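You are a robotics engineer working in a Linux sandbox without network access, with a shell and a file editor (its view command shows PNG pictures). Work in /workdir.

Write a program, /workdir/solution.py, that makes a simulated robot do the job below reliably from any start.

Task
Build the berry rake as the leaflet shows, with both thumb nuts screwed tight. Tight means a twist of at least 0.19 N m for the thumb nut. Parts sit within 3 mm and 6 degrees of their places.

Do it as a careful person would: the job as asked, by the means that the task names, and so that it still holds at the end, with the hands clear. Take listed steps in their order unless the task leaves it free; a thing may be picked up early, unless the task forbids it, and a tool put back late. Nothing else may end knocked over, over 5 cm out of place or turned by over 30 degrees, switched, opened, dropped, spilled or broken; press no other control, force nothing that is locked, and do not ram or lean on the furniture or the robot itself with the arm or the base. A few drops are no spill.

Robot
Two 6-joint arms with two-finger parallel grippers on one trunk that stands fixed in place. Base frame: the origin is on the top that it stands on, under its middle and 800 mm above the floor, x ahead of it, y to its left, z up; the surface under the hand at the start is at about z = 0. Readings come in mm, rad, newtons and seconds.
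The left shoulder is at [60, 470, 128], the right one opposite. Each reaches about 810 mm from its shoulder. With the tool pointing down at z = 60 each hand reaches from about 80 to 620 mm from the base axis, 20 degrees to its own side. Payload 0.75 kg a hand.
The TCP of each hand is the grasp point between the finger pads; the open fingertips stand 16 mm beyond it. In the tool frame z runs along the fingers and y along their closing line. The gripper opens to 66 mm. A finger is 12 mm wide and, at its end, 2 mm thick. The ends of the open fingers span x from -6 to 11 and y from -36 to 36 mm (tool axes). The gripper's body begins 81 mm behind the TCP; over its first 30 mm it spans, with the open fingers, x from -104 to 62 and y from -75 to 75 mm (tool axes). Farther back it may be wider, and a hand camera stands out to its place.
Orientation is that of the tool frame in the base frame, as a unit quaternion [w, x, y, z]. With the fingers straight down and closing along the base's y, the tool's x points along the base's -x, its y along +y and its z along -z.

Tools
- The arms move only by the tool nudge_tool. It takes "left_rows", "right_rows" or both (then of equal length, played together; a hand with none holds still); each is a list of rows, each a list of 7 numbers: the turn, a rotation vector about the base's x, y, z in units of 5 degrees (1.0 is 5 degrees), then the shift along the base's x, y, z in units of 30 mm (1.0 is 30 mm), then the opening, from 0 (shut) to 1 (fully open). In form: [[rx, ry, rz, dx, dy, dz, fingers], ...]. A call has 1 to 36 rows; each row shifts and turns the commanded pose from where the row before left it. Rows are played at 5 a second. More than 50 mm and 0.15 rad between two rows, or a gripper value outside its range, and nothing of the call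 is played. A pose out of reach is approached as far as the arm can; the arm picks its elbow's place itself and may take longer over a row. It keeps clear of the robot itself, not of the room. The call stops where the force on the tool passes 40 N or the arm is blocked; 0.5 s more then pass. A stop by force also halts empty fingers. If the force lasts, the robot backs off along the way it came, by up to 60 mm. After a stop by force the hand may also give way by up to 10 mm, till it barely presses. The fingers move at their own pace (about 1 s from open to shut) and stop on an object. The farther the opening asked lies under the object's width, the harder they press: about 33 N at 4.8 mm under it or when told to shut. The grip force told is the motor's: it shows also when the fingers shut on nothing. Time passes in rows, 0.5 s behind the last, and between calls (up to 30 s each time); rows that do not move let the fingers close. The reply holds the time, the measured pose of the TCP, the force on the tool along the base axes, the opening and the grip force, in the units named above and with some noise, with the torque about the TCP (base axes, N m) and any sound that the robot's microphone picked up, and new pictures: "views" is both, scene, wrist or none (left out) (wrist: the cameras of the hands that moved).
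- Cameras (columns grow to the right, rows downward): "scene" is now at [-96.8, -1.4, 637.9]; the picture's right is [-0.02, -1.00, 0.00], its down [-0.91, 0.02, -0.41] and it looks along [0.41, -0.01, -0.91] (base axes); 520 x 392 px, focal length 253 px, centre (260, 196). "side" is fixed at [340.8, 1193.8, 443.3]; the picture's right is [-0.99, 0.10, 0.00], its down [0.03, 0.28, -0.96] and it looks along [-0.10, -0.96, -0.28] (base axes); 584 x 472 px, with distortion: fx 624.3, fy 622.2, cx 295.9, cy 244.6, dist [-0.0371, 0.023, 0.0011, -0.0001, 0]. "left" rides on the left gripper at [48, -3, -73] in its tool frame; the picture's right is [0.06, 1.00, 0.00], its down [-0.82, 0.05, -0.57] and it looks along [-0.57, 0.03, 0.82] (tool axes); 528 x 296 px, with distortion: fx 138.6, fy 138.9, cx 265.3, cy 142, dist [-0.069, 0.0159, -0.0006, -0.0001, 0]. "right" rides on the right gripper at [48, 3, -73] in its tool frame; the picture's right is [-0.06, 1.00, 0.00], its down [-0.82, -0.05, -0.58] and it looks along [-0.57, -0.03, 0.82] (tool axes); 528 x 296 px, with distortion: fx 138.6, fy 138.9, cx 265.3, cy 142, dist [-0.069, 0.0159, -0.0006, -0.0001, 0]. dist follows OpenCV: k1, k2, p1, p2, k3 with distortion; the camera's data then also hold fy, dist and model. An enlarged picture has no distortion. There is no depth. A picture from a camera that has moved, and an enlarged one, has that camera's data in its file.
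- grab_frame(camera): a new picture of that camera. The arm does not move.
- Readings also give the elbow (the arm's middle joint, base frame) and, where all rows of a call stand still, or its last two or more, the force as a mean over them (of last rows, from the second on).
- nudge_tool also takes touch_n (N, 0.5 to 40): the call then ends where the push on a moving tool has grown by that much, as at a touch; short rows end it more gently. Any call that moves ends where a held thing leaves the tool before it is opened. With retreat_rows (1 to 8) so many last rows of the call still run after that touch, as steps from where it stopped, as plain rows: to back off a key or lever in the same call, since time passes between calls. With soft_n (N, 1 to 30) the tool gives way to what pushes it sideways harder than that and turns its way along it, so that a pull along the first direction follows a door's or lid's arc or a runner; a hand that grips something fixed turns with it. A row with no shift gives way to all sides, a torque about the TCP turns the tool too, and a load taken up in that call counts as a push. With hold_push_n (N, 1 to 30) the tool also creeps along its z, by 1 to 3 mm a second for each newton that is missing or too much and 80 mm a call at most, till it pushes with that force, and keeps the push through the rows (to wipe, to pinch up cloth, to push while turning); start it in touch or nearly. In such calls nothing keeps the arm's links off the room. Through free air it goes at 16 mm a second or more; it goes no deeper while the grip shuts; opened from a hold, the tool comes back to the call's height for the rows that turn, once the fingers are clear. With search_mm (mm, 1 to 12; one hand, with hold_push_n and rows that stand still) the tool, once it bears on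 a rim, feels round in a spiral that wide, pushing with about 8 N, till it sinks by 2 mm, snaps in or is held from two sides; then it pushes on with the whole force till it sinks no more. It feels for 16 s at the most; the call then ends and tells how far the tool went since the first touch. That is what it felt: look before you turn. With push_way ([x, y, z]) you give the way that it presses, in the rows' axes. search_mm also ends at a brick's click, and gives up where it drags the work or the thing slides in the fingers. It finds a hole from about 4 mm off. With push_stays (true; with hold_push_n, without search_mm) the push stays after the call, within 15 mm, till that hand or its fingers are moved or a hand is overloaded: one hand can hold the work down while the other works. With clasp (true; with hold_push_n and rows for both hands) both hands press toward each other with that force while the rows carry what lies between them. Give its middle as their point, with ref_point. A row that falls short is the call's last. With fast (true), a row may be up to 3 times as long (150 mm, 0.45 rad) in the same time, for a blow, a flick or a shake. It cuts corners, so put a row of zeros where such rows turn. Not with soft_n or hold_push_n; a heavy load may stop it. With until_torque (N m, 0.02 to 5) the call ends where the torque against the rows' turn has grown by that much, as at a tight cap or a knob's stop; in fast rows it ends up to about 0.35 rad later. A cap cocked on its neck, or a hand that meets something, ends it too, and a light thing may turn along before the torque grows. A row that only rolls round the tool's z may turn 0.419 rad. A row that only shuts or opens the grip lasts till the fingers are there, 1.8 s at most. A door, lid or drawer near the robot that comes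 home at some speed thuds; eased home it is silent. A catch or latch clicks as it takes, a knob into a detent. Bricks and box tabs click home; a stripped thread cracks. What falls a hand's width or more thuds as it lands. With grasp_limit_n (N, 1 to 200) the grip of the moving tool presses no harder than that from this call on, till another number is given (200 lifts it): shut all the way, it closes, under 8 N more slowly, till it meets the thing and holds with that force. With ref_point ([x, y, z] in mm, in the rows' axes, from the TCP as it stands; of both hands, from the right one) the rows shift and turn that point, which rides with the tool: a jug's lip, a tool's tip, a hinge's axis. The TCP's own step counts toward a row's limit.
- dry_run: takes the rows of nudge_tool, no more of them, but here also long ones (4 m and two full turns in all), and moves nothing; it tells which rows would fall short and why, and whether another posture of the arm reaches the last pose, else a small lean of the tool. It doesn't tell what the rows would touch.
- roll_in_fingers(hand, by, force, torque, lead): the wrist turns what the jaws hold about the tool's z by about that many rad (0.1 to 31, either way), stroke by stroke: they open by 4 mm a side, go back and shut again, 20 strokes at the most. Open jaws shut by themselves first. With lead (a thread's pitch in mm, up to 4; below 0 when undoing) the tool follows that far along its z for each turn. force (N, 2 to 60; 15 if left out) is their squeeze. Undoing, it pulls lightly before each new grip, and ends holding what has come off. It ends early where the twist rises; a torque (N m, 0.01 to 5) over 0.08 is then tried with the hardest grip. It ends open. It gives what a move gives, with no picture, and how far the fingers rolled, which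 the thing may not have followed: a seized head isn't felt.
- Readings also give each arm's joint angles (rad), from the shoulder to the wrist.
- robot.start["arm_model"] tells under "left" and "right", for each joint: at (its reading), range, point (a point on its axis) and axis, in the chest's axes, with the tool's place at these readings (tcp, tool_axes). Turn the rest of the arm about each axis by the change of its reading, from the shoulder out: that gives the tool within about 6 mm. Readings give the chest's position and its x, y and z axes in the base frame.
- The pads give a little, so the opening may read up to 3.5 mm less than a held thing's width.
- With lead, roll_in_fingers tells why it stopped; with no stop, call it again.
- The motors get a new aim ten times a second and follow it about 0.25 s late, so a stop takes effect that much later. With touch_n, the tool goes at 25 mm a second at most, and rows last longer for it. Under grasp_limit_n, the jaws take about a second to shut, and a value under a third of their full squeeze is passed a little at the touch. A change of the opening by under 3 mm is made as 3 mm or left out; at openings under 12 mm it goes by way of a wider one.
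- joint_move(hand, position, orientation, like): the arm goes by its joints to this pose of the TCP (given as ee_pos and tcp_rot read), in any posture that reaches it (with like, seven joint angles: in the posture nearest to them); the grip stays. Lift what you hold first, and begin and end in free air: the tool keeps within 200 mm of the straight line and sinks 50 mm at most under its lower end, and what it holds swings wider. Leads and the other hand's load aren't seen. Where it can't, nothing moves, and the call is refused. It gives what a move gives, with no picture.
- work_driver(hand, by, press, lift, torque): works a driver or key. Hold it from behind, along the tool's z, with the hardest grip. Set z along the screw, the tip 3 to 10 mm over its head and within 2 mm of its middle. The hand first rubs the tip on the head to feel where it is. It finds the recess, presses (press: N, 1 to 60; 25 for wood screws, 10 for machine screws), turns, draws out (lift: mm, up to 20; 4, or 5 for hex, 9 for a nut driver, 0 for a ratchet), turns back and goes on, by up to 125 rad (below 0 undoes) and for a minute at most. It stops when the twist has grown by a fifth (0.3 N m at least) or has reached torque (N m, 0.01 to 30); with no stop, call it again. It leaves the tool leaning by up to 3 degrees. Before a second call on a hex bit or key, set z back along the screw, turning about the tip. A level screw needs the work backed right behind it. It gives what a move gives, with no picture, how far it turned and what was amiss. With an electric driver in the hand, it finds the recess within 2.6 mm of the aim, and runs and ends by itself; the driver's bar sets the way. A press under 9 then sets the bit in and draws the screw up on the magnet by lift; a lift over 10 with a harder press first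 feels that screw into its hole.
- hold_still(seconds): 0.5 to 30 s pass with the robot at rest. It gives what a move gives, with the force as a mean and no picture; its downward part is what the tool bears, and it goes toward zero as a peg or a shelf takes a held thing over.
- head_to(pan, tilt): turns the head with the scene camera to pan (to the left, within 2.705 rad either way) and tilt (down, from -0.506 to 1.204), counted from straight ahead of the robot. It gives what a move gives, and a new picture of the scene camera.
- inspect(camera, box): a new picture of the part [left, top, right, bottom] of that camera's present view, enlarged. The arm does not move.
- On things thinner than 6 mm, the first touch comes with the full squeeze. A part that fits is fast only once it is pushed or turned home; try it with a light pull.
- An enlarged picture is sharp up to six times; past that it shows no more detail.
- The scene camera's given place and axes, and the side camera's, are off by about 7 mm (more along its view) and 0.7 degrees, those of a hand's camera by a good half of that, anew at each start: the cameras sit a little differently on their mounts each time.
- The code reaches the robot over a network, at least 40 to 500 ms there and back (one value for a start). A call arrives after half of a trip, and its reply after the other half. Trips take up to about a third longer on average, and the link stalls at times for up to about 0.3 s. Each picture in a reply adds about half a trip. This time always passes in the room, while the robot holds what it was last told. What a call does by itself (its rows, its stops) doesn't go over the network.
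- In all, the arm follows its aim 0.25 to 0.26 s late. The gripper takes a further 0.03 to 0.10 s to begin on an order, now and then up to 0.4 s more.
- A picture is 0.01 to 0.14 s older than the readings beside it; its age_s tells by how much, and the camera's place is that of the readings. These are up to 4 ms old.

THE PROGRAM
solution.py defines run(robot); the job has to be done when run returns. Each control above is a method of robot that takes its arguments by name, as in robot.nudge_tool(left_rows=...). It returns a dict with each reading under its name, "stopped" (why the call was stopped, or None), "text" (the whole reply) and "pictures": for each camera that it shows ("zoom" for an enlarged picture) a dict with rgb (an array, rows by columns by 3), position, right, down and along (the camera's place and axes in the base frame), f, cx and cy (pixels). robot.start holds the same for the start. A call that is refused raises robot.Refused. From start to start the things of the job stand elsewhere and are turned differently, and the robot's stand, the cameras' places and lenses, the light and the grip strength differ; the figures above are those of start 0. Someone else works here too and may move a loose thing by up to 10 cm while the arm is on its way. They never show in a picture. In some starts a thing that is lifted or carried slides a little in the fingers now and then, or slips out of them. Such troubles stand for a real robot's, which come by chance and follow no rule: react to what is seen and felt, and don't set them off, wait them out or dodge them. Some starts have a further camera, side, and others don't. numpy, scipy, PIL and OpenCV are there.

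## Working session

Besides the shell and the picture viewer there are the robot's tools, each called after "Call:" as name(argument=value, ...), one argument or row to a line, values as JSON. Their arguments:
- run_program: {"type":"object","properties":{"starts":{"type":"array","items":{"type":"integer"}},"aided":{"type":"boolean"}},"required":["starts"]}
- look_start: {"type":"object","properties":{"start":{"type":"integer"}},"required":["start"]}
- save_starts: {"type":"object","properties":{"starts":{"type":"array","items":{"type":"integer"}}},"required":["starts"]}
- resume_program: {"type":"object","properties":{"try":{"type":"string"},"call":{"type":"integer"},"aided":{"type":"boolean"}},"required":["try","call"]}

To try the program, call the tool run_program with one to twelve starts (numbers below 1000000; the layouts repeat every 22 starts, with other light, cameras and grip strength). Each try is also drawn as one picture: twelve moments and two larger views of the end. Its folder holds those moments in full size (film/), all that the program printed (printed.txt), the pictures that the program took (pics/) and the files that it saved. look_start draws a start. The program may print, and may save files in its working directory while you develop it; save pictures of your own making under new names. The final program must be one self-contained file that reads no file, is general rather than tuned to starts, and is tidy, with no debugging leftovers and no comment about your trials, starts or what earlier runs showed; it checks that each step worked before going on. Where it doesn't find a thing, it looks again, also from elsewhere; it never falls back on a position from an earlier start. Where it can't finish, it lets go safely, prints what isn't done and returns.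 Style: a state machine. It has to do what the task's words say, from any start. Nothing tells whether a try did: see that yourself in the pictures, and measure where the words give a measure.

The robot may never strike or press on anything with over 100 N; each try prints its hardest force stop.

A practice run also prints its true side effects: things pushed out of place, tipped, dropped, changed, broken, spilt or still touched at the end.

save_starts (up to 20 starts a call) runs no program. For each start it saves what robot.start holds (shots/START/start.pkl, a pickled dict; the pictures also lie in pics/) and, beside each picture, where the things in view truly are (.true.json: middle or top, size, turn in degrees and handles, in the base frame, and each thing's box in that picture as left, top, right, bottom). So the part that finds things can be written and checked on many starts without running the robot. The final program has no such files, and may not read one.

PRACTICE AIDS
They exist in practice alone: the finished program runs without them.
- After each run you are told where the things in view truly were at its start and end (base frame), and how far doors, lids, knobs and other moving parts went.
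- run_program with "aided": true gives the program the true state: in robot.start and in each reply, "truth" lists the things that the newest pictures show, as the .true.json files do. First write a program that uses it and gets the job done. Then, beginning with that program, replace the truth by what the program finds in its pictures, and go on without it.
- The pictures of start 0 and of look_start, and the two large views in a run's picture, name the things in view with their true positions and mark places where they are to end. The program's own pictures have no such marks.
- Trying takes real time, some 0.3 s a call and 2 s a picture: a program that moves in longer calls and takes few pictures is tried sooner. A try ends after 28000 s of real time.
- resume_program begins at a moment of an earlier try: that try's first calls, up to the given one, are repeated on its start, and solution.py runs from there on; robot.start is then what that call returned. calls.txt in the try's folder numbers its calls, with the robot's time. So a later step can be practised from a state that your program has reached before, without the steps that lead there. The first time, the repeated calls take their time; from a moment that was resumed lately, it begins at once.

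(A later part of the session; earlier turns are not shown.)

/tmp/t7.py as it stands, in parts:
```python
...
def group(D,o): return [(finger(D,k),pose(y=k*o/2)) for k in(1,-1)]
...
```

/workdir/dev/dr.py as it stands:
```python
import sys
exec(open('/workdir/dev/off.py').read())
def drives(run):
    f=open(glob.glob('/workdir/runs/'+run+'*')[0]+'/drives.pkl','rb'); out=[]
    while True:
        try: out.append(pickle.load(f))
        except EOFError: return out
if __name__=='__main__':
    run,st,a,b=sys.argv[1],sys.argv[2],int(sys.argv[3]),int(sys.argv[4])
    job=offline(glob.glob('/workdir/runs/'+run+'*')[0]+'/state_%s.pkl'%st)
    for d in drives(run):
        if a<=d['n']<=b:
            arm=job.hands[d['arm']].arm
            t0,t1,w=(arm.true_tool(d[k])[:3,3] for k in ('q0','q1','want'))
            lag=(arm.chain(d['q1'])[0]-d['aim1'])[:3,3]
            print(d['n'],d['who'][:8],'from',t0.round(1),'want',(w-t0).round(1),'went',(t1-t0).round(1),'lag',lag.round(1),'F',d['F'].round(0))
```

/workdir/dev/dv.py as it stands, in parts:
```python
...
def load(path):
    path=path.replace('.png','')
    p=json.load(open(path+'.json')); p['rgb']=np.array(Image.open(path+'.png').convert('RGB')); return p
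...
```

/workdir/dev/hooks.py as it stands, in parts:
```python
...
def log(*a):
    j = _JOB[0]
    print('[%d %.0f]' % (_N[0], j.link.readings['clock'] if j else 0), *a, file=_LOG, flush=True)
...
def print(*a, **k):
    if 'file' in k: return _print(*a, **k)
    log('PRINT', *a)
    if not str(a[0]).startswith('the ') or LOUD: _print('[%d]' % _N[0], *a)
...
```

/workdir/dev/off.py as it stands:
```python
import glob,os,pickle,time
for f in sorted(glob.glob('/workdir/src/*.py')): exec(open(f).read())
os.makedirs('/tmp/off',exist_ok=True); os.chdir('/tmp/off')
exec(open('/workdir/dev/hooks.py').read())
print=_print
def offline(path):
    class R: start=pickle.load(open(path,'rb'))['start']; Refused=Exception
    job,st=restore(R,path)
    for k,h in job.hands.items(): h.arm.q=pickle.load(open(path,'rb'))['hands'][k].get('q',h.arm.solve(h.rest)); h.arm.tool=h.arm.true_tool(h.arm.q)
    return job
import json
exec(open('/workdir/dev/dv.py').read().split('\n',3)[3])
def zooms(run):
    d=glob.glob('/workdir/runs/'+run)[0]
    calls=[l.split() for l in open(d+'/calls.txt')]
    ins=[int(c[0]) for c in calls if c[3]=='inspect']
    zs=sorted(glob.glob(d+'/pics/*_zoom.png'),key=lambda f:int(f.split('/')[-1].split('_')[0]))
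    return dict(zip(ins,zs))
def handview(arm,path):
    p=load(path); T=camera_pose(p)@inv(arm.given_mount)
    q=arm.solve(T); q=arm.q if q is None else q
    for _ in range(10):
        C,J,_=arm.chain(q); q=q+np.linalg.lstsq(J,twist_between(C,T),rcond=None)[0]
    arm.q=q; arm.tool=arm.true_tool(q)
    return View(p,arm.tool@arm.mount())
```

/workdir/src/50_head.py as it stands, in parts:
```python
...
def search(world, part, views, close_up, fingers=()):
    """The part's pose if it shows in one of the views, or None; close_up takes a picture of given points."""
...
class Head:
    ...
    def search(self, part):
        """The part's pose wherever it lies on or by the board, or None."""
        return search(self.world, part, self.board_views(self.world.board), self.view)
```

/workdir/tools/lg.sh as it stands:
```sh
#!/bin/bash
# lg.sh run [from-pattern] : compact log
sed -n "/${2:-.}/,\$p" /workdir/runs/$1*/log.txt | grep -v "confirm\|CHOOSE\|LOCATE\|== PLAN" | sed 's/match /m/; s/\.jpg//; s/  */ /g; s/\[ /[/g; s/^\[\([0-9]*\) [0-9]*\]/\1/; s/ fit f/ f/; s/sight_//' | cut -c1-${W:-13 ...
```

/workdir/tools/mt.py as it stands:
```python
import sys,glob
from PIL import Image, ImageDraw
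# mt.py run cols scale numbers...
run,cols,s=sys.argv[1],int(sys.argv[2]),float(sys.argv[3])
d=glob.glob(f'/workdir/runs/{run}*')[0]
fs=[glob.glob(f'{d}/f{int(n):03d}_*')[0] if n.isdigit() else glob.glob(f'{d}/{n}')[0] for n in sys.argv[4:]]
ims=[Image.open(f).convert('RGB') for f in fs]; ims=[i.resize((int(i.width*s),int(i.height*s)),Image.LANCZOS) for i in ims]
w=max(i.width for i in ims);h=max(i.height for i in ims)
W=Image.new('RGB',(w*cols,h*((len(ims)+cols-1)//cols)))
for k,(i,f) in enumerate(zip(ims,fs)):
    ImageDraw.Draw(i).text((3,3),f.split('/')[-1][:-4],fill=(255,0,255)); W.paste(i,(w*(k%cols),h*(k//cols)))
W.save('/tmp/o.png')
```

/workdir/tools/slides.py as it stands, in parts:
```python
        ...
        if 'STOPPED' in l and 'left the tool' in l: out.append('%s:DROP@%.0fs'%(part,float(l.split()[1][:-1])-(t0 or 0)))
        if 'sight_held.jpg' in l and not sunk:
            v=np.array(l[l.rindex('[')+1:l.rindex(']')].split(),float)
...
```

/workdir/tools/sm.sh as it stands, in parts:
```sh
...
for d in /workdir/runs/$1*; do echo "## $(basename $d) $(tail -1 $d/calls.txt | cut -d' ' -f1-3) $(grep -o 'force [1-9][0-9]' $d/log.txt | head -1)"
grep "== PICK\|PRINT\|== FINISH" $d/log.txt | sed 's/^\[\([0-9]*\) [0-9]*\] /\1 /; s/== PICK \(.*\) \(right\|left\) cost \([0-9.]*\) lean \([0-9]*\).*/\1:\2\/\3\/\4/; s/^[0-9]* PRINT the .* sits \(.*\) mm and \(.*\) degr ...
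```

```bash
cd /workdir && cat > tools/nuts.py <<'EOF'
import re,sys,glob
for f in sorted(sum((glob.glob('/workdir/runs/%s*/log.txt'%r) for r in sys.argv[1:]),[])):
    print('##',f.split('/')[-2]); out=[]; on=False; yaw=None
    for l in open(f):
        if '== SCREW' in l or '== RETIGHTEN' in l:
            if out: print('  ',' '.join(out))
            out=[l.split()[0][1:]+l.split()[3][0]]; on=True
        elif '== ' in l: on=False
        if not on: continue
        m=re.search(r'body \[(.*)\] yaw (\S+)',l)
        if m: y=round(float(m.group(2)))
        if m and y!=yaw: out.append('y%d'%y); yaw=y
        m=re.search(r'nut in tool.* h (\S+) (.*)',l)
        if m: out.append('h%s%s'%(m.group(1),m.group(2).replace(' ','')))
        m=re.search(r"roll \d+ went (\S+) .*: (\S+)\} M (\S+) .* open (\S+) .* (\w+)$",l)
        if m: out.append('%s(%s,%s,%s)'%('STOP' if m.group(5)=='True' else 'r',m.group(1),m.group(3),m.group(4)))
        if ' off ' in l and 'nut' in l and 'PRINT' not in l: out.append('END'+l[l.rindex('['):].strip().replace(' ',''))
        if 'PRINT screw' in l: out.append('!!'+l[l.index('PRINT')+12:][:30].strip())
    print('  ',' '.join(out))
EOF
python3 tools/nuts.py 024_start44 024_start55 024_start46 024_start49 024_start61
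```

```text
## 024_start44
   593S y0 h5.0[93] y-2 h4.4[102] h3.6[107] h2.9[109] y-3 h2.0[111] h0.7[114] STOP(21,-0.21,24.9) h0.3[-85] r(29,0.29,24.3) y-4 h0.0[-109] r(30,0.35,24.3) y-5 h0.0[-116] STOP(22,-0.17,24.3) y-6 h0.0[-118] STOP(20,-0.11,24.3) END[-126]
   958S y-4 h5.0[-125,-46] STOP(-40,-0.02,0.0) !!the wrist was stopped: stoppe
   992S y-5 h4.4[-126,48] y-6 h3.8[-125,49] y-8 h2.6[-125,47] h2.1[-125,52] y-9 h0.8[-125,56] STOP(-53,-0.2,24.9) y-11 h0.2[-125,129] STOP(-14,-0.19,24.3) y-12 h0.0[-125,119] STOP(-5,-0.27,24.3) END[-125,115]
   1171R h0.0[-125,115] STOP(18,-0.25,24.3)
## 024_start46
   514S y-1 h5.0[139] y-2 h4.2[142] h2.8[147] y-1 h2.1[152] h1.6[157] h0.4[162] STOP(11,-0.19,24.2) y-2 h0.1[-25] r(29,0.25,24.2) h0.0[-49] r(29,0.37,24.2) y-3 h0.0[-58] STOP(25,-0.14,24.4) h0.0[-62] STOP(16,-0.16,24.5) y-2 END[-65]
   801S h5.0[-65,116] y-5 h4.1[-65,120] y-6 h3.7[-65,125] h2.6[-64,134] h1.6[-65,137] h0.7[-65,136] STOP(27,-0.26,24.5) y-7 h0.3[-64,-71] r(29,0.33,24.5) h0.0[-64,-78] STOP(21,-0.23,24.4) h0.2[-64,-80] STOP(13,-0.18,24.5) END[-64,-80]
   1001R h0.0[-64,-80] STOP(19,-0.16,24.5)
## 024_start49
   422S y0 h5.0[-162] y-2 h4.0[-158] y-3 h2.9[-152] h2.5[-145] h1.3[-137] y-4 h0.5[-133] STOP(21,-0.19,24.3) y-3 h0.0[26] r(29,0.26,24.3) y-4 h0.0[11] r(29,0.34,24.3) y-3 h0.0[1] STOP(29,-0.2,24.3) y-4 h0.0[-5] r(30,0.44,24.3) h0.0[-15] STOP(19,-0.19,24.3) END[-16]
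   715S h5.0[-15,135] h4.3[-16,136] y-5 h3.5[-15,139] h2.7[-15,140] y-6 h1.8[-15,140] y-7 h0.7[-15,141] STOP(15,-0.17,24.6) y-8 h0.1[-15,-55] STOP(12,-0.25,24.3) h0.0[-15,-61] STOP(6,-0.18,24.3) END[-15,-63]
   909R h0.0[-15,-63] STOP(2,-0.17,24.6)
## 024_start55
   463S y0 h4.7[75] y-1 h4.2[80] h2.9[86] h1.9[92] h1.6[99] h0.5[104] STOP(25,-0.2,24.4) y-2 h0.1[-98] r(30,0.35,25.0) h0.0[-126] STOP(10,-0.14,24.1) h0.0[-129] STOP(11,-0.17,24.6) END[-137]
   745S h4.7[-137,16] y-3 h4.2[-137,18] h3.3[-137,23] h2.0[-137,28] y-4 h1.2[-137,33] h0.4[-137,38] STOP(55,-0.29,24.4) !!the rake does not show where
   917S y-25 h0.4[-137,-171] STOP(5,-0.17,24.4) y-31 h0.1[-137,-166] STOP(16,-0.19,24.6) h0.0[-137,179] STOP(12,-0.14,24.4) END[-137,172]
   954R h0.0[-137,172] STOP(2,-0.28,24.4)
## 024_start61
   438S y-1 h4.7[-134] y-2 h4.0[-131] y-1 h3.3[-128] y-2 h2.2[-126] y-1 h0.8[-122] h0.1[-117] STOP(17,-0.2,24.4) h0.0[54] r(30,0.21,24.6) h0.0[33] STOP(11,-0.13,24.4) y-2 h0.0[24] STOP(8,-0.16,24.4) END[17]
   708S h4.7[16,-177] y-3 h4.3[17,-171] y-4 h3.2[16,-166] h2.4[16,-162] h1.5[17,-160] h0.6[16,-158] STOP(28,-0.18,24.6) y-5 h0.0[16,-3] STOP(23,-0.25,24.4) y-4 h0.0[17,-12] STOP(15,-0.26,24.4) y-5 END[17,-13]
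   897R y-4 h0.0[17,-13] STOP(2,-0.12,24.4)
```

```bash
cd /workdir && for s in 44 55 46 49; do echo "## $s"; grep "nut in tool\|== SCREW\|== RET\|STOPPED.*left the\|PRINT screw" runs/024_start$s/log.txt | sed 's/^\[\([0-9]*\) [0-9]*\] */\1/; s/nut in tool//; s/ h .*//; s/  */ /g; s/STOPPED.*/EJECT/' | cut -c1-40 | tr '\n' ' '; echo; done; sed -n '/^\[958 /,/^\[989 /p' runs/024_start44/log.txt | cut -c1-160;  sed -n '/^\[88[0-9] /,/^\[925 /p' runs/024_start55/log.txt | cut -c1-160
```

```text
## 44
537EJECT 593== SCREW  607 [ 1.6 -0.8 46.1] 637 [1.1 0.4 9.7] 665 [ 0.4 0.1 11.3] 693 [-1.2 0.2 19.2] 723 [-0.4 0.5 13.6] 750 [-1.2 0.2 16.7] 769 [-0.9 0.5 16.8] 782 [-2.4 -1. 13.5] 793 [-0.9 -0.4 15.2] 805 [ 1.7 0.9 14.6] 958== SCREW  968 [-1.3 -0.4 46.4] 987EJECT 988PRINT screw: the wrist was stopped: s 992== SCREW  1002 [-0.9 -1.6 46.2] 1031 [-0.9 -0.7 18.9] 1060 [ 2.2 -1. 22.6] 1088 [-1.1 -1. 14.3] 1115 [ 1.2 -0.9 12. ] 1140 [ 1.4 -0.8 12.4] 1158 [-0.9 -0.4 18.3] 1171== RETIGHTEN  1181 [-1. -0.2 49.2] 
## 55
325EJECT 463== SCREW  471 [-0.1 -0.1 45.8] 499 [-0.1 0. 11.8] 527 [ 0.2 -0.8 18.5] 555 [-0.5 -0.1 14.9] 583 [ 0.4 -0.6 17.7] 610 [-0.9 0.1 15.1] 630 [-0.8 0. 15.5] 642 [ 0.1 -1.4 14.9] 654 [-0.9 0.2 14.4] 745== SCREW  755 [ 2.6 -0.6 45.3] 783 [-0.1 -0.3 12.2] 810 [ 0. -1. 16.4] 838 [ 0.2 0.3 17.8] 865 [-0.6 -0.1 14.7] 892 [-0. -0. 15.1] 910PRINT screw: the rake does not show w 917== SCREW  926 [ 2. 1.1 50.5] 935 [ 1.1 0.4 13. ] 945 [ 3.6 0.1 17.4] 954== RETIGHTEN  967 [-0.9 0.8 50.4] 
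## 46
514== SCREW  522 [ 0.1 0.2 46.6] 550 [ 0.1 -0.7 12.6] 578 [-0.8 0. 16.8] 605 [-0.8 -0.5 16.1] 633 [ 0.2 -0.7 15.9] 660 [ 0. -0.3 16.6] 679 [-0.5 -0.1 17.1] 689 [-0.4 -0.1 16.7] 702 [-0.5 0. 13.9] 714 [ 0.3 0.4 14.2] 801== SCREW  810 [ 0.8 1.2 46.3] 841 [ 6. -0.1 12.4] 868 [ 0.1 -0.5 14.3] 895 [-0.6 -0.2 14.9] 922 [ 0.1 -0.4 15.8] 949 [-0.1 -0.2 16.3] 968 [ 2.6 0.8 16. ] 982 [ 2.2 -0.2 14.5] 992 [ 1. 0.7 15.3] 1001== RETIGHTEN  1014 [-0.9 0.8 52. ] 
## 49
422== SCREW  433 [-0.8 1. 44.5] 462 [-0. -1. 14.3] 489 [-0.2 -0. 16.1] 517 [ 0.9 0.1 16.6] 544 [-0.2 0. 15.6] 571 [ 0.9 0.3 15.8] 591 [-0.7 -0.4 16.5] 604 [ 0.9 -1.6 14.2] 615 [-1.3 -0.4 16.9] 625 [ 1.9 0.4 15.7] 636 [-1.2 0.1 15.9] 715== SCREW  724 [-1.3 -0.2 44.9] 752 [-1.1 -0.3 12.2] 781 [-1.6 0.3 16.7] 809 [-1.1 0. 15.4] 839 [-0.3 0.1 16.5] 867 [-0.9 0.3 16.4] 886 [-0.5 0.1 16.2] 898 [-0.5 0.3 15.7] 909== RETIGHTEN  920 [-1.9 -1.7 50.8] 
[958 1372]   fit f201_sight_rake.jpg match 0.42 n 681 [-0.17  0.02  0.79 -0.84 -0.29 -0.41]
[958 1372]   fit f202_sight_rake.jpg match 0.42 n 681 [-0.17  0.02  0.    0.01  0.12 -0.41]
[958 1372]   body [324.9 -47.7  12.9] yaw -4.4 tilt 0.1
[958 1372]   fit f203_check_seated.jpg match 0.62 n 61 [ 0.35 -0.01  0.01  0.38  0.02  0.48]
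[958 1372]   off second nut [0.36 0.01 0.01 0.37 0.05 0.48] [-125, -46]
[958 1372] PRINT the second nut sits 0.6 mm and 0.4 degrees off its place
[958 1372] == CHOOSE 
[958 1372] == SCREW 
[962 1378]   fit f204_sight_rake.jpg match 0.41 n 650 [ 0.07  0.19  0.07  0.1   0.17 -0.5 ]
[962 1378]   fit f205_sight_rake.jpg match 0.41 n 650 [ 0.09  0.19  0.01  0.12 -0.04 -0.51]
[962 1378]   body [325.1 -47.9  12.9] yaw -4.3 tilt 0.1
[962 1378]   fit f206_check_seated.jpg match 0.62 n 61 [ 0.11  0.6   0.02 -0.06  0.07  4.99]
[968 1388]   nut in tool [-1.3 -0.4 46.4] h 5.0 [-125, -46]
[987 1423] STOPPED nudge_tool stopped in row 3 (left hand): the held thing left the tool; the commanded pose is now the measured one
[987 1423]   roll 60 went -40 {'until_torque': 0.12} M -0.02 F [ 1.5 -2.3  2. ] open 0.0 z 132.9 True
[988 1425] PRINT screw: the wrist was stopped: stopped in row 3 (left hand): the held thing left the tool; the commanded pose is now the measured one
[988 1425] == RECOVER 
[992 1433]   fit f207_find_rake.jpg match 0.62 n 556 [ 0.02  0.02 -0.63  1.15  1.88 -0.22]
[992 1433]   body [326.2 -46.1  13. ] yaw -4.9 tilt 0.0
[992 1433] == CHOOSE 
[992 1433] == SCREW 
[996 1440]   fit f208_sight_rake.jpg match 0.40 n 691 [ 0.09  0.23 -0.05 -0.52 -0.59 -0.42]
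[996 1440]   fit f209_sight_rake.jpg match 0.40 n 687 [ 0.09  0.22 -0.    0.15 -0.05 -0.43]
[996 1440]   body [325.8 -47.1  13. ] yaw -4.9 tilt 0.0
[996 1440]   fit f210_check_seated.jpg match 0.56 n 62 [0.34 0.14 0.03 0.14 0.13 4.39]
[1001 1448]   settle True 4 [[-0.4, 0.1, -0.9]]
[1002 1450]   nut in tool [-0.9 -1.6 46.2] h 4.4 [-126, 48]
[1028 1494]   fit f211_sight_rake.jpg match 0.42 n 504 [ 0.    0.03 -0.79 -1.03  2.14 -0.45]
[1028 1494]   fit f212_sight_rake.jpg match 0.42 n 504 [ 0.    0.03  0.    0.03  0.01 -0.45]
[1028 1494]   body [324.5 -45.3  13. ] yaw -5.9 tilt 0.0
[1028 1494]   fit f213_check_seated.jpg match 0.62 n 61 [ 0.15 -0.35  0.09  0.21  0.2   3.81]
[1031 1500]   nut in tool [-0.9 -0.7 18.9] h 3.8 [-125, 49]
[1057 1544]   fit f214_sight_rake.jpg match 0.41 n 512 [ 0.01  0.04 -1.87  1.41  5.59 -0.62]
[1057 1544]   fit f215_sight_rake.jpg match 0.41 n 515 [ 0.07  0.07 -0.    0.05 -0.05 -0.63]
[1057 1544]   body [325.6 -40.   12.9] yaw -7.9 tilt 0.0
[1057 1544]   fit f216_check_seated.jpg match 0.63 n 61 [0.5  0.03 0.08 0.03 0.07 2.59]
[1060 1550]   nut in tool [ 2.2 -1.  22.6] h 2.6 [-125, 47]
[1086 1592]   fit f217_sight_rake.jpg match 0.43 n 483 [ 0.07  0.04 -0.28  0.18  0.54 -0.5 ]
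[1086 1592]   fit f218_sight_rake.jpg match 0.42 n 486 [ 0.12  0.01 -0.    0.01 -0.09 -0.49]
[1086 1592]   body [325.4 -39.9  13. ] yaw -8.3 tilt 0.1
[1086 1592]   fit f219_check_seated.jpg match 0.54 n 62 [ 0.12 -0.6   0.03  0.35  0.28  2.09]
[1088 1597]   nut in tool [-1.1 -1.  14.3] h 2.1 [-125, 52]
[1114 1641]   fit f220_sight_rake.jpg match 0.43 n 494 [ 0.11  0.06 -0.8  -0.86  3.12 -0.47]
[1114 1641]   fit f221_sight_rake.jpg match 0.42 n 494 [ 0.12  0.07 -0.    0.04 -0.08 -0.47]
[1114 1641]   body [324.1 -37.1  13. ] yaw -9.4 tilt 0.0
[1114 1641]   fit f222_check_seated.jpg match 0.61 n 62 [ 0.13 -0.58  0.04  0.27  0.13  0.84]
[1115 1644]   nut in tool [ 1.2 -0.9 12. ] h 0.8 [-125, 56]
[1134 1682] STOPPED nudge_tool stopped in row 8 (left hand): the torque grew by the amount asked; the commanded pose is now the measured one
[1134 1682]   roll 60 went -53 {'until_torque': 0.08} M -0.2 F [ 4.9 -7.2  3.7] open 24.9 z 115.8 True
[1137 1684]   fit f223_sight_rake.jpg match 0.45 n 514 [ 0.07 -0.04 -1.96 -1.72  1.39 -0.66]
[1137 1684]   fit f224_sight_rake.jpg match 0.45 n 513 [ 0.07 -0.03 -0.   -0.02 -0.05 -0.66]
[1137 1684]   body [322.  -36.   12.9] yaw -11.4 tilt 0.1
[1137 1684]   fit f225_check_seated.jpg match 0.52 n 61 [-0.22 -0.49  0.08  0.26  0.1   0.16]
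[1140 1690]   nut in tool [ 1.4 -0.8 12.4] h 0.2 [-125, 129]
[1143 1694]      sink 1.5>0.1 [ 0. -0.] F [ 2. -4. -0.]
[1144 1696]      sink 1.5>0.0 [ 0. -0.] F [-1.  2.  0.]
[1145 1697]      sink 1.5>-0.0 [ 0.2 -0.2] F [ 3. -2.  2.]
[1146 1698]      sink 1.5>0.0 [ 0.3 -0.4] F [ 7. -9.  6.]
[1147 1699]      sink 1.5>0.0 [ 0.3 -0.4] F [-5.  9.  6.]
[1148 1700]      sink 1.5>-0.0 [ 0.3 -0.6] F [-6. 12.  4.]
[1149 1702]      sink 1.5>0.0 [ 0.3 -0.6] F [-1.  3.  7.]
[1150 1705] STOPPED nudge_tool stopped in row 6 (left hand): the torque grew by the amount asked; the commanded pose is now the measured one
[1150 1705]   roll 30 went -14 {'until_torque': 0.21} M -0.19 F [ 3.2 -6.   4.9] open 24.3 z 121.4 True
[1153 1707]   fit f226_sight_rake.jpg match 0.45 n 527 [-0.08  0.53 -0.17  0.02 -0.32  0.05]
[1153 1707]   fit f227_sight_rake.jpg match 0.45 n 528 [-0.09  0.53  0.    0.37  0.06  0.04]
[1153 1707]   body [321.9 -36.6  13. ] yaw -11.7 tilt 0.1
[1153 1707]   fit f228_check_seated.jpg match 0.61 n 62 [ 0.67 -0.17  0.01  0.32  0.18 -0.09]
[1158 1715]   settle True 4 [[-0.3, 0.7, -0.4]]
[1158 1715]   nut in tool [-0.9 -0.4 18.3] h 0.0 [-125, 119]
[1161 1719]      sink 1.5>0.0 [-0.1  0. ] F [ 7. -9.  7.]
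[1162 1720]      sink 1.5>-0.0 [-0. -0.] F [1. 0. 4.]
[1163 1721]      sink 1.5>0.0 [-0.  -0.1] F [ 2. -3.  4.]
[1164 1722]      sink 1.5>-0.1 [-0.1  0. ] F [-7. 12. -1.]
[1165 1724]      sink 1.5>0.0 [-0.1  0. ] F [-5.  8.  0.]
[1166 1725]      sink 1.5>0.1 [-0.  -0.1] F [ 5. -7. 10.]
[1167 1726] STOPPED nudge_tool stopped in row 3 (left hand): the torque grew by the amount asked; the commanded pose is now the measured one
[1167 1726]   roll 30 went -5 {'until_torque': 0.21} M -0.27 F [ 3.1 -4.9  3.8] open 24.3 z 121.2 True
[1171 1730]   fit f229_sight_rake.jpg match 0.46 n 591 [-0.14  0.39 -0.21  0.94  0.2   0.02]
[1171 1730]   fit f230_sight_rake.jpg match 0.46 n 590 [-0.14  0.39  0.    0.27  0.1   0.03]
[1171 1730]   body [322.7 -36.5  13. ] yaw -12.0 tilt 0.1
[1171 1730]   fit f231_check_seated.jpg match 0.55 n 62 [0.54 0.13 0.   0.21 0.28 0.18]
[1171 1730]   off second nut [0.5  0.24 0.   0.15 0.32 0.18] [-125, 115]
[1171 1730] PRINT the left nut is tight, 0.2 mm over its place
[1171 1730] == CHOOSE 
[1171 1730] == RETIGHTEN 
[1177 1744]   fit f232_sight_rake.jpg match 0.54 n 701 [-0.16  0.68  0.12  0.29  0.9   0.04]
[1177 1744]   body [322.7 -35.7  13. ] yaw -11.9 tilt 0.1
[1177 1744]   fit f233_check_seated.jpg match 0.59 n 62 [ 0.05 -0.16 -0.01  0.14 -0.24 -0.09]
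[1181 1751]   nut in tool [-1.  -0.2 49.2] h 0.0 [-125, 115]
[1184 1754]      sink 1.5>0.0 [ 0. -0.] F [-2. -3.  1.]
[1185 1756]      sink 1.5>-0.0 [0. 0.] F [1. 1. 5.]
[1186 1757]      sink 1.5>-0.0 [0.2 0.1] F [2. 2. 8.]
[1187 1760] STOPPED nudge_tool stopped in row 8 (right hand): the torque grew by the amount asked; the commanded pose is now the measured one
[1187 1760]   roll 30 went 18 {'until_torque': 0.21} M -0.25 F [-1.8 -1.  -0.4] open 24.3 z 115.6 True
[1189 1764] == FINISH 
[1192 1770] PRINT the rake is built and both nuts are tight
```

```bash
cd /workdir && W=110 tools/lg.sh 024_start47 '^\[466 ' | sed -n '1,/^623 /p' | grep -v "TEXT\|_rake\| sink " | head -60; python3 dev/dr.py 024_start47 466 478 500
```

```text
466 f110_held m0.66 n 211 [-0.23 -0.44 -0.14 -0.04 -0.08 -0.15]
466 == FIT 
471 f111_held m0.67 n 452 [-0.01 0.46 0.03 -0.03 -0.09 -0.28]
472 body [325.5 -47.7 12.8] yaw -0.0 tilt 0.1
479 settle True 6 [[0.5, 1.3, 0.2], [0.7, 1.3, 0.5]]
480 f114_held m0.65 n 214 [0.03 0.27 0.1 -0.05 -0.05 -0.18]
481 settle True 1 [[0.3, -0.4, -0.1], [0.4, -0.4, -0.4]]
499 f115_held m0.66 n 200 [0.53 -0.37 -0.02 0.04 -0.03 0.33]
504 settle True 5 [[-0.2, -0.1, 0.4], [0.3, -0.1, 0.4]]
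518 f116_held m0.69 n 195 [0.49 -1.02 -0.03 0.02 0.1 0.08]
522 settle True 4 [[0.1, 0.3, -0.6], [0.2, 0.3, -0.6]]
529 f117_held m0.68 n 201 [0.44 0.27 0. -0.01 0.02 0.11]
536 settle True 7 [[0.2, 0.5, 0.4], [0.4, 0.5, 0.7]]
546 f118_held m0.69 n 195 [-0.08 0.45 0.19 -0.01 0. 0.32]
552 settle True 6 [[0.1, 0.2, -0.1], [0.0, 0.2, -0.1]]
559 f119_held m0.69 n 194 [0. -0.39 -0.07 0.02 0.04 0.09]
561 settle True 2 [[0.2, 0.3, 0.3], [0.1, 0.3, -0.0]]
570 f120_held m0.67 n 204 [0.67 -0.52 -0.1 0.09 0.03 0.08]
577 settle True 7 [[0.7, 0.4, 0.2], [0.6, 0.4, 0.2]]
583 f121_held m0.66 n 203 [0.02 -0.09 0.03 -0.05 0.03 0.1 ]
583 PRINT fit: the handle does not go on
583 == RECOVER 
588 body [323.9 -50. 13. ] yaw -0.1 tilt 0.0
589 f123_held m0.69 n 203 [-4.45 0.11 0.1 -0.04 -0.19 -1.22]
589 PRINT slid handle [4. 0. -0. 0. -0. 1.]
589 == FIT 
594 f124_held m0.68 n 449 [0.16 0.23 -0.04 0.02 -0.04 0.06]
595 body [324. -50.1 12.9] yaw -0.0 tilt 0.1
599 f126_held m0.68 n 205 [0.08 0.17 0.05 -0.09 -0.03 -0.25]
604 settle True 5 [[-0.3, -0.1, -0.2], [-0.2, -0.1, -0.1]]
621 f127_held m0.71 n 164 [-0.02 0.44 -0.09 -0.01 0.01 0.18]
622 grip 29.7 -> 29.6 force 0
623 == VERIFY 
478 settle from [338.5 -45.8 172.6] want [-1.  -1.6  0.6] went [-1.8 -2.4  2. ] lag [ 2.2 -1.4 -8.9] F [-1. -1. -1.]
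479 settle from [336.7 -48.2 174.6] want [ 0.8  0.7 -1.4] went [ 1.3  1.7 -1.1] lag [ 2.8  0.5 -5.9] F [5. 7. 3.]
481 settle from [338.  -46.2 173.1] want [-0.1 -1.2 -1.8] went [ 0.1 -1.6 -2. ] lag [ 3.1  0.7 -6.6] F [6. 8. 2.]
482 move from [338.1 -47.8 171.1] want [ 0.  0. -3.] went [-0.3  0.2 -4.3] lag [ 2.7  0.8 -8. ] F [6. 7. 2.]
483 move from [337.7 -47.5 166.8] want [ 0.3 -0.2 -3. ] went [-0.3 -0.  -4.1] lag [  1.1   2.2 -14. ] F [ 8. 11.  2.]
484 move from [337.4 -47.6 162.6] want [ 0.6 -0.2 -3. ] went [-0.1  0.3 -1. ] lag [  0.4   2.7 -11.9] F [ 7. 11.  3.]
485 move from [337.3 -47.2 161.7] want [ 0.7 -0.5 -3. ] went [ 0.1 -0.4 -4.7] lag [ -0.2   2.8 -13.6] F [ 8. 12.  2.]
486 move from [337.5 -47.7 156.9] want [ 0.6 -0.1 -3. ] went [ 0.1  0.1 -2.4] lag [-1.   2.5 -2.1] F [1. 4. 2.]
487 move from [337.6 -47.6 154.5] want [ 0.5 -0.2 -3. ] went [ 0.  -0.4 -0.1] lag [-1.5  2.3  0.9] F [0. 1. 2.]
488 move from [337.6 -48.  154.5] want [ 0.4  0.2 -3. ] went [-0.3  0.2 -4.1] lag [-2.1  2.4 -0.2] F [-1. -1.  1.]
489 move from [337.4 -47.8 150.4] want [ 0.7  0.  -3. ] went [ 0.7  0.2 -3.2] lag [ -2.4   3.4 -11.3] F [ 7. 11.  2.]
490 move from [338.1 -47.5 147.2] want [-0.  -0.2 -1.7] went [-0.1 -0.1 -0.3] lag [-2.5  3.5 -9.8] F [ 6. 11.  2.]
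491 move from [337.9 -47.6 147. ] want [ 0.1 -0.2 -1.4] went [ 0.2  0.1 -0.2] lag [-2.5  3.8 -8.6] F [4. 9. 4.]
492 move from [338.1 -47.5 146.8] want [-0.  -0.3 -1.2] went [ 0.  -0.1 -0.1] lag [-2.4  4.  -7.4] F [ 5. 11.  6.]
493 move from [338.1 -47.6 146.7] want [-0.1 -0.2 -1.2] went [-0.  -0.3 -0.1] lag [-3.3  2.5  1.5] F [-7. -8.  2.]
494 move from [338.1 -47.9 146.6] want [-0.1  0.1 -1. ] went [ 0.3  0.3 -0.1] lag [-2.9  2.6  2.5] F [-7. -9.  1.]
495 move from [338.4 -47.6 146.5] want [-0.3 -0.2 -1. ] went [ 0.1 -0.   0.1] lag [-1.6  4.1 -4.3] F [4. 9. 5.]
496 move from [338.5 -47.6 146.6] want [-0.4 -0.2 -1.1] went [-0.2 -0.2 -0.1] lag [-1.4  4.1 -3.3] F [5. 9. 7.]
497 move from [338.2 -47.8 146.5] want [-0.2  0.1 -1. ] went [ 0.   0.1 -0.2] lag [-2.1  2.7  5.3] F [-6. -7.  5.]
500 settle from [337.5 -48.6 154.1] want [0.4 1.4 2. ] went [0.6 0.5 3.4] lag [-2.4  0.4 -4.8] F [-5. -6. -3.]
```

```bash
cd /workdir && ls runs/024_start57/state_* | tr '\n' ' ' | sed 's/runs.024_start57.state_//g'; echo; python3 dev/dr.py 024_start57 181 204 250 | cut -c1-125; W=110 tools/lg.sh 024_start57 '^\[200 ' | sed -n '1,/^260 /p' | grep -v "TEXT\|_rake\| sink \|slot_in" | head -20
```

```text
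113.pkl 1142.pkl 115.pkl 1161.pkl 121.pkl 137.pkl 173.pkl 175.pkl 181.pkl 198.pkl 363.pkl 369.pkl 395.pkl 431.pkl 433.pkl 437.pkl 448.pkl 475.pkl 477.pkl 481.pkl 496.pkl 525.pkl 527.pkl 531.pkl 541.pkl 577.pkl 579.pkl 584.pkl 601.pkl 624.pkl 626.pkl 72.pkl 75.pkl 859.pkl 863.pkl 877.pkl 89.pkl 892.pkl 896.pkl 907.pkl 937.pkl 939.pkl 
205 move from [ 299.  -134.7  122.6] want [  2.9   2.7 -14.9] went [  2.1   1.3 -17.8] lag [-4.5 -2.5 -2.8] F [-7. -5. -2.]
206 move from [ 301.1 -133.3  104.8] want [ 0.8  1.4 -7.1] went [ 1.9  1.9 -5.7] lag [-2.1 -0.5  1.3] F [1. 0. 2.]
207 settle from [ 302.9 -131.4   99.1] want [-0.7 -0.7 -1.4] went [-1.1 -1.2 -3.6] lag [-1.9 -1.1 -1.6] F [-3. -1.  1.]
208 settle from [ 301.8 -132.6   95.5] want [0.2 0.6 2.3] went [-0.2  0.3 -0.1] lag [ -3.1  -2.8 -10.7] F [ 4.  3. -2.]
209 settle from [ 301.6 -132.3   95.5] want [0.4 0.4 2.4] went [0.9 0.1 1. ] lag [ -2.5  -3.3 -12.1] F [ 2.  2. -3.]
213 move from [ 302.5 -132.4   96.4] want [ 1.6  0.5 -3. ] went [0.3 0.9 0.3] lag [-4.9 -2.2 -3.2] F [-8. -7. -2.]
214 settle from [ 302.8 -131.5   96.8] want [ 0.7 -0.9 -3.4] went [ 0.1  0.1 -2.9] lag [-5.3 -0.9 -2.1] F [-5. -3.  1.]
215 settle from [ 302.9 -131.3   93.9] want [ 0.6 -0.7 -0.3] went [ 0.7 -1.3 -0.4] lag [-4.6 -1.7 -3.4] F [-2. -1.  1.]
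216 settle from [ 303.7 -132.7   93.5] want [-0.4  0.5  0.2] went [-0.3  0.5  0. ] lag [-3.9 -2.2 -4.5] F [-2. -1. -1.]
217 move from [ 303.3 -132.1   93.5] want [-0.  0. -3.] went [ 0.1  0.2 -3.6] lag [-2.7 -1.1 -1.6] F [-3. -1.  0.]
218 move from [ 303.5 -131.9   89.9] want [-0.1 -0.2 -2.8] went [-0.5 -0.2 -1.1] lag [-3.  -1.1  0.1] F [-1. -2.  2.]
219 move from [ 303.  -132.1   88.8] want [ 0.3  0.  -1.7] went [ 0.2  0.2 -0.1] lag [-3.1 -0.9  1.7] F [0. 1. 6.]
220 move from [ 303.2 -131.9   88.7] want [ 0.2 -0.2 -1.6] went [ 0.1  0.2 -0.1] lag [-3.2 -0.5  3.2] F [ 2.  3. 12.]
222 move from [ 303.2 -131.7   88.6] want [-1.7 -0.2 -1.2] went [-0.7 -0.6 -0.4] lag [ 0.1 -1.  -0.5] F [-3. -2.  2.]
223 move from [ 302.6 -132.3   88.2] want [-3.5  0.5 -0.7] went [-1.1  0.5 -0.9] lag [ 1.3 -2.  -6.8] F [5. 5. 1.]
224 move from [ 301.4 -131.8   87.3] want [-1.3 -0.  -0.3] went [-0.7 -0.1  1.1] lag [-1.6 -1.3 -1. ] F [-4. -3.  2.]
225 move from [ 300.7 -132.    88.4] want [ 0.4  0.1 -1.9] went [-0.9 -0.1  0.4] lag [-2.8 -1.5  1.4] F [-6. -7.  5.]
226 move from [ 299.8 -132.1   88.9] want [ 3.3  0.2 -3.6] went [-0.7  0.1  1.5] lag [-6.8 -1.6  6.5] F [-11.  -8.  10.]
227 move from [ 299.2 -132.    90.3] want [-0.  0. -3.] went [-0.   0.3  0.2] lag [-5.3 -0.1 12.2] F [-6. -5. 16.]
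230 move from [ 299.  -131.5   90.7] want [-0.   0.   2.7] went [ 0.1 -0.1 -0.2] lag [-6.5 -1.1 -1.7] F [-6. -3.  2.]
234 move from [ 299.1 -131.5   90.5] want [5.7 0.3 1.2] went [ 4.2  0.6 -1.5] lag [-7.3 -2.2 -3.7] F [-2. -2.  4.]
235 settle from [ 303.3 -130.9   89.1] want [ 1.8 -0.4  2.7] went [ 1.2  0.7 -0.2] lag [-10.1   1.3  -6.2] F [-2.  1.  2.]
236 settle from [ 304.5 -130.1   88.9] want [ 0.4 -0.9  2.9] went [ 0.1 -0.1 -0. ] lag [-9.4  2.9 -9.3] F [-1.  2. -2.]
237 settle from [ 304.6 -130.2   88.9] want [ 0.3 -0.8  2.9] went [ 1.9 -2.4  0.4] lag [ -7.6   1.5 -11.5] F [-2.  0. -3.]
238 settle from [ 306.5 -132.6   89.3] want [-1.8  1.7  2.5] went [ 0.3 -0.2  1.7] lag [ -3.   -2.6 -12.2] F [ 0.  1. -4.]
239 settle from [ 306.7 -132.7   91.1] want [-1.   1.4  0.6] went [-0.6  1.1  0.6] lag [ -2.9  -2.5 -10.4] F [ 1.  2. -3.]
240 move from [ 306.2 -131.6   91.7] want [-0.  0. -3.] went [-0.2  0.4 -2.7] lag [-2.4 -1.4 -3.3] F [3. 4. 3.]
241 move from [ 305.9 -131.3   88.9] want [ 0.2 -0.3 -3. ] went [0. 0. 0.] lag [-2.7 -0.9 -0.3] F [-0.  1.  3.]
242 move from [ 305.9 -131.3   88.9] want [ 0.2 -0.3 -3. ] went [0.1 0.  0. ] lag [-2.9 -0.5  2.7] F [-0.  0.  4.]
243 move from [ 306.  -131.2   89. ] want [ 0.1 -0.4 -3. ] went [-0.  -0.3  0. ] lag [-3.  -0.5  5.7] F [-2. -4.  8.]
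244 move from [ 306.  -131.6   89. ] want [ 0.2 -0.  -3. ] went [-0.   0.1  0. ] lag [-3.1 -0.4  8.7] F [-6. -5. 12.]
246 move from [ 304.8 -133.4   89.5] want [-0.   0.   4.5] went [1.8 0.3 5.8] lag [-3.6 -3.2 -9.4] F [ 2.  2. -2.]
250 move from [ 306.6 -133.1   95.3] want [ 3.   3.4 -3.5] went [ 4.4  2.9 -4.9] lag [-0.4 -2.8 -8.3] F [ 7.  6. -0.]
```

```bash
cd /workdir && grep "sight_held\|PRINT\|  body" runs/024_start57/log.txt | sed -n '/^\[198 /,/^\[431 /p' | sed 's/  */ /g; s/\.jpg//; s/sight_held//' | cut -c1-100 | head -24; grep -n "^\[\(198\|203\|211\|229\|233\|249\) .*sight_held" runs/024_start57/log.txt | cut -c1-60
```

```text
[198 232] fit f053_ match 0.76 n 141 [ 0.09 0.05 -0.07 -0.09 0.06 0.11]
[203 240] fit f054_ match 0.60 n 243 [ 0.05 -6.13 -0.94 0.55 -0.1 -2.46]
[203 240] PRINT slid far side [-0. -6. 1. -1. -0. 2.]
[204 240] body [ 325.2 -197.9 13. ] yaw -0.6 tilt 0.0
[211 246] fit f056_ match 0.62 n 255 [ 0.29 -8.05 0.23 -0.24 -0.08 -1.02]
[211 246] wide  0.71 [ 0.14 -3.2 0.23 -0.12 0.05 1.31]
[211 246] fit f057_ match 0.71 n 258 [ 0.08 -0.05 0.05 -0.02 0.01 0.09]
[211 246] PRINT slid far side [ -0. -11. -1. 0. -0. -0.]
[212 246] body [ 325.2 -197.9 13. ] yaw -0.6 tilt 0.0
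[229 265] fit f059_ match 0.75 n 141 [ 0.09 -2.21 -0.01 0.2 -0.02 1.21]
[232 266] fit f060_ match 0.71 n 259 [ 0.01 -0.08 -0.04 -0.19 0.05 -0.06]
[233 266] body [ 325.7 -197.3 12.9] yaw -0.5 tilt 0.1
[248 281] fit f062_ match 0.66 n 255 [ 0.32 2.69 0.63 -0.05 -0.03 0.4 ]
[249 281] body [ 329.3 -196.7 12.9] yaw -1.8 tilt 0.0
[260 292] fit f064_ match 0.66 n 261 [-0.12 -0.26 0.18 0.11 0.1 0. ]
[261 292] body [ 329.3 -197.2 12.9] yaw -1.9 tilt 0.1
[274 304] fit f066_ match 0.67 n 260 [-0.06 -0.29 -0.14 0.18 -0.04 -0.4 ]
[275 304] body [ 329.3 -198.7 12.9] yaw -2.2 tilt 0.0
[283 312] fit f068_ match 0.67 n 259 [-0.02 0.27 -0.07 -0.14 -0.02 0.24]
[284 312] body [ 329.3 -199.1 12.9] yaw -2.3 tilt 0.0
[292 320] fit f070_ match 0.64 n 259 [ 0.07 0.44 -0.1 0.14 0.02 -0.17]
[293 320] body [ 329.1 -199.3 12.9] yaw -2.5 tilt 0.1
[304 330] fit f072_ match 0.68 n 248 [ 0.01 3.11 0.17 0.08 -0.01 0.82]
[305 330] body [ 329.5 -199.3 12.8] yaw -2.3 tilt 0.1
108:[198 232]   fit f053_sight_held.jpg match 0.76 n 141 [ 0
110:[203 240]   fit f054_sight_held.jpg match 0.60 n 243 [ 0
115:[211 246]   fit f056_sight_held.jpg match 0.62 n 255 [ 0
116:[211 246]   wide sight_held 0.71 [ 0.14 -3.2   0.23 -0.1
117:[211 246]   fit f057_sight_held.jpg match 0.71 n 258 [ 0
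132:[229 265]   fit f059_sight_held.jpg match 0.75 n 141 [ 0
```

```bash
cd /workdir && python3 tools/mt.py 024_start57 3 0.5 53 54 57 59 62 66 && python3 - <<'EOF'
import pickle,numpy as np
np.set_printoptions(suppress=True,precision=1)
for s,n in ((57,181),(53,182),(56,170),(51,143)):
    d=pickle.load(open('/workdir/runs/024_start%d/state_%d.pkl'%(s,n),'rb')); t=d['transfer']; T=t[3][0]
    print(s,t[1],t[2],(T@[2.5,0,16,1])[:3],T[:3,2],T[:3,0],t[6][:3,3])
EOF
```

```text
57 far side right [ 2.  0. 43.] [-0.3  0.  -1. ] [-1.   0.   0.3] [-32.5  65.5  10. ]
53 far side right [ 2.  0. 43.] [-0.3  0.  -1. ] [-1.   0.   0.3] [-32.5  65.5  10. ]
56 far side right [ 2.  0. 42.] [ 0.  0. -1.] [-1.  0. -0.] [-32.5  65.5  10. ]
51 near side right [ 2.  0. 43.] [-0.3  0.  -1. ] [-1.   0.   0.3] [-32.5 -65.5  10. ]
```

View /tmp/o.png

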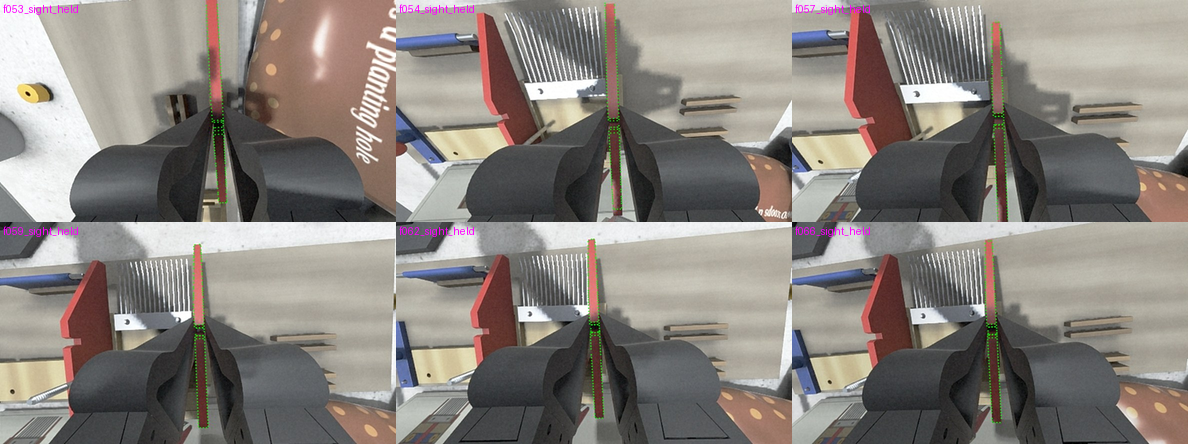

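```bash
cd /workdir && python3 - <<'EOF'
import json,glob
f=glob.glob('shots/6/**/*scene*.true.json',recursive=True)[0]
d=json.load(open(f)); d=d if isinstance(d,list) else d['things']
for t in d[:3]: print(t)
EOF
for s in 53 56; do echo "# $s"; grep "sight_held\|PRINT\|  body\|== PICK\|settle" runs/024_start$s/log.txt | sed -n '/PICK far side/,/PICK gate/p' | sed 's/  */ /g; s/\.jpg//; s/sight_held//; s/^\[\([0-9]*\) [0-9]*\]/\1/' | cut -c1-80 | head -42; done
```

```text
{'name': 'steel comb', 'centre': [150.0, 203.0, 12.0], 'size': [106.0, 92.0, 14.0], 'yaw': -92.0, 'tilt': 12, 'foot_top_z': [-5.0, 30.0], 'box': [133, 253, 180, 300]}
{'name': 'red side', 'centre': [383.0, 185.0, 41.0], 'size': [180.0, 8.0, 56.0], 'yaw': -90.0, 'tilt': 0, 'foot_top_z': [13.0, 69.0], 'box': [130, 177, 197, 198]}
{'name': 'red side', 'centre': [328.0, 185.0, 41.0], 'size': [180.0, 8.0, 56.0], 'yaw': -90.0, 'tilt': 0, 'foot_top_z': [13.0, 69.0], 'box': [129, 193, 198, 215]}
# 53
182 == PICK far side right cost 2.9 lean 15 yaw -91 ->[ 295.96 -138.38 23.06]
199 settle True 8 [[-0.4, -1.0, -0.8]]
202 fit f054_ match 0.72 n 137 [ 0.27 -0.07 -0.22 -0.03 -0.28 0.44]
207 fit f055_ match 0.70 n 225 [ 0.02 -1.66 0.23 1.17 -0.1 -2.29]
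207 wide  0.72 [ 0.02 -0.31 0.02 0.3 -0.02 -0.62]
208 body [ 326.5 -205.2 13.1] yaw -1.5 tilt 0.0
213 settle True 4 [[0.9, 1.0, 0.3], [0.9, 1.0, 0.3]]
215 fit f057_ match 0.69 n 231 [-0.06 -0.48 0. 0.4 -0.09 -0.91]
216 body [ 326.3 -206.1 13.1] yaw -1.8 tilt 0.0
226 settle True 10 [[0.3, 0.2, 0.9], [0.2, 0.1, 0.9]]
238 fit f059_ match 0.73 n 138 [-0.08 1.54 -0.55 0.2 0.02 -0.1 ]
241 fit f060_ match 0.68 n 224 [ 0. 0.15 0.31 -0.08 0. 0.15]
242 body [ 325.9 -206.4 13. ] yaw -1.6 tilt 0.0
244 settle True 2 [[-0.2, 0.3, -0.3], [-0.2, 0.3, -0.3]]
256 fit f062_ match 0.75 n 139 [-0.1 -1.09 -0.17 0.04 0.01 0.17]
259 fit f063_ match 0.70 n 230 [ 0.02 -0.28 0.26 -0.03 0.01 -0.24]
260 body [ 324.3 -206.3 13. ] yaw -0.9 tilt 0.0
272 settle True 12 [[-0.2, 0.2, 0.3], [-0.2, 0.2, 0.3]]
284 fit f065_ match 0.74 n 142 [-0.07 -1.32 -0.22 -0.18 0.03 0.23]
287 fit f066_ match 0.69 n 233 [ 0.02 -0.2 0.04 0.1 -0.05 -0.28]
288 body [ 322. -207.2 13. ] yaw -0.2 tilt 0.0
294 settle True 6 [[0.5, -0.3, -0.1], [0.6, -0.2, -0.1]]
308 fit f068_ match 0.66 n 138 [-0.07 2.35 0.15 0.3 0.07 1.01]
308 wide  0.71 [-0.1 3.08 -0.13 -0.08 0.01 0.27]
308 fit f069_ match 0.70 n 132 [-0.05 0.02 0.01 0. 0.01 0.01]
308 PRINT slid far side [ 0. 5. 0. 0. 0. -1.]
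311 fit f070_ match 0.69 n 220 [ 0.02 -0.44 0.13 0.04 -0.07 -0.38]
312 body [ 321.1 -207.4 13. ] yaw 0.3 tilt 0.0
324 settle True 12 [[0.2, 0.4, 1.1], [0.2, 0.4, 1.2]]
335 fit f072_ match 0.72 n 134 [ 0.02 -0.11 0.58 0.05 0.02 0.04]
339 body [ 318.4 -207.1 12.9] yaw 1.4 tilt 0.0
339 PRINT the far side sits 1.5 mm and 0.7 degrees off its place
343 == PICK gate right cost 0.0 lean 0 yaw 89 ->[ 296.9 -207.62 72.7 ]
# 56
170 == PICK far side right cost 1.6 lean 0 yaw -90 ->[ 298.15 -181.97 23.08]
182 settle True 7 [[0.1, 0.0, 0.5]]
188 fit f053_ match 0.71 n 123 [-0.06 -0.08 -0.09 0.03 -0.25 -0.36]
193 fit f054_ match 0.66 n 219 [-0.06 -1.21 0.1 1.27 0.07 -1.62]
194 body [ 329.6 -248.3 13. ] yaw -0.7 tilt 0.0
198 fit f056_ match 0.70 n 219 [ 0.04 -0.08 0.02 0.71 -0.04 -0.78]
199 body [ 329.8 -248.6 13. ] yaw -0.7 tilt 0.1
207 settle True 8 [[-0.5, 0.2, 0.4], [-0.5, 0.2, 0.5]]
219 fit f059_ match 0.73 n 129 [ 0. -1.01 -0.2 -0.06 -0.01 0.32]
222 fit f060_ match 0.70 n 220 [ 0.05 -0.22 0.07 0.15 -0.01 -0.14]
223 body [ 328.7 -249.2 13. ] yaw -0.3 tilt 0.1
231 settle True 8 [[-0.5, 0.0, 0.3], [-0.5, -0.0, 0.2]]
243 fit f063_ match 0.74 n 132 [ 0.01 -0.96 -0.17 -0.08 0.04 0.41]
246 fit f064_ match 0.70 n 224 [ 0.03 -0.23 0.45 -0.06 -0.03 -0.1 ]
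247 body [ 326.7 -249.3 13. ] yaw 0.7 tilt 0.1
256 settle True 9 [[-0.6, 0.4, 0.1], [-0.6, 0.4, 0.1]]
267 fit f067_ match 0.72 n 132 [ 0.01 -0.74 -0.38 -0.29 -0.03 0.42]
270 fit f068_ match 0.70 n 223 [ 0.04 -0.36 0.27 0.2 0. -0.17]
271 body [ 326.5 -249.2 12.9] yaw 0.7 tilt 0.1
274 settle True 3 [[-0.7, 0.1, 0.2], [-0.7, 0.1, 0.2]]
285 fit f071_ match 0.73 n 132 [-0.02 -0.37 0.65 -0.19 -0.04 0.32]
289 body [ 323.6 -249.4 12.9] yaw 1.6 tilt 0.0
289 PRINT the far side sits 1.2 mm and 0.4 degrees off its place
293 == PICK gate right cost 0.0 lean 0 yaw 90 ->[ 302.05 -249.97 72.6 ]
```

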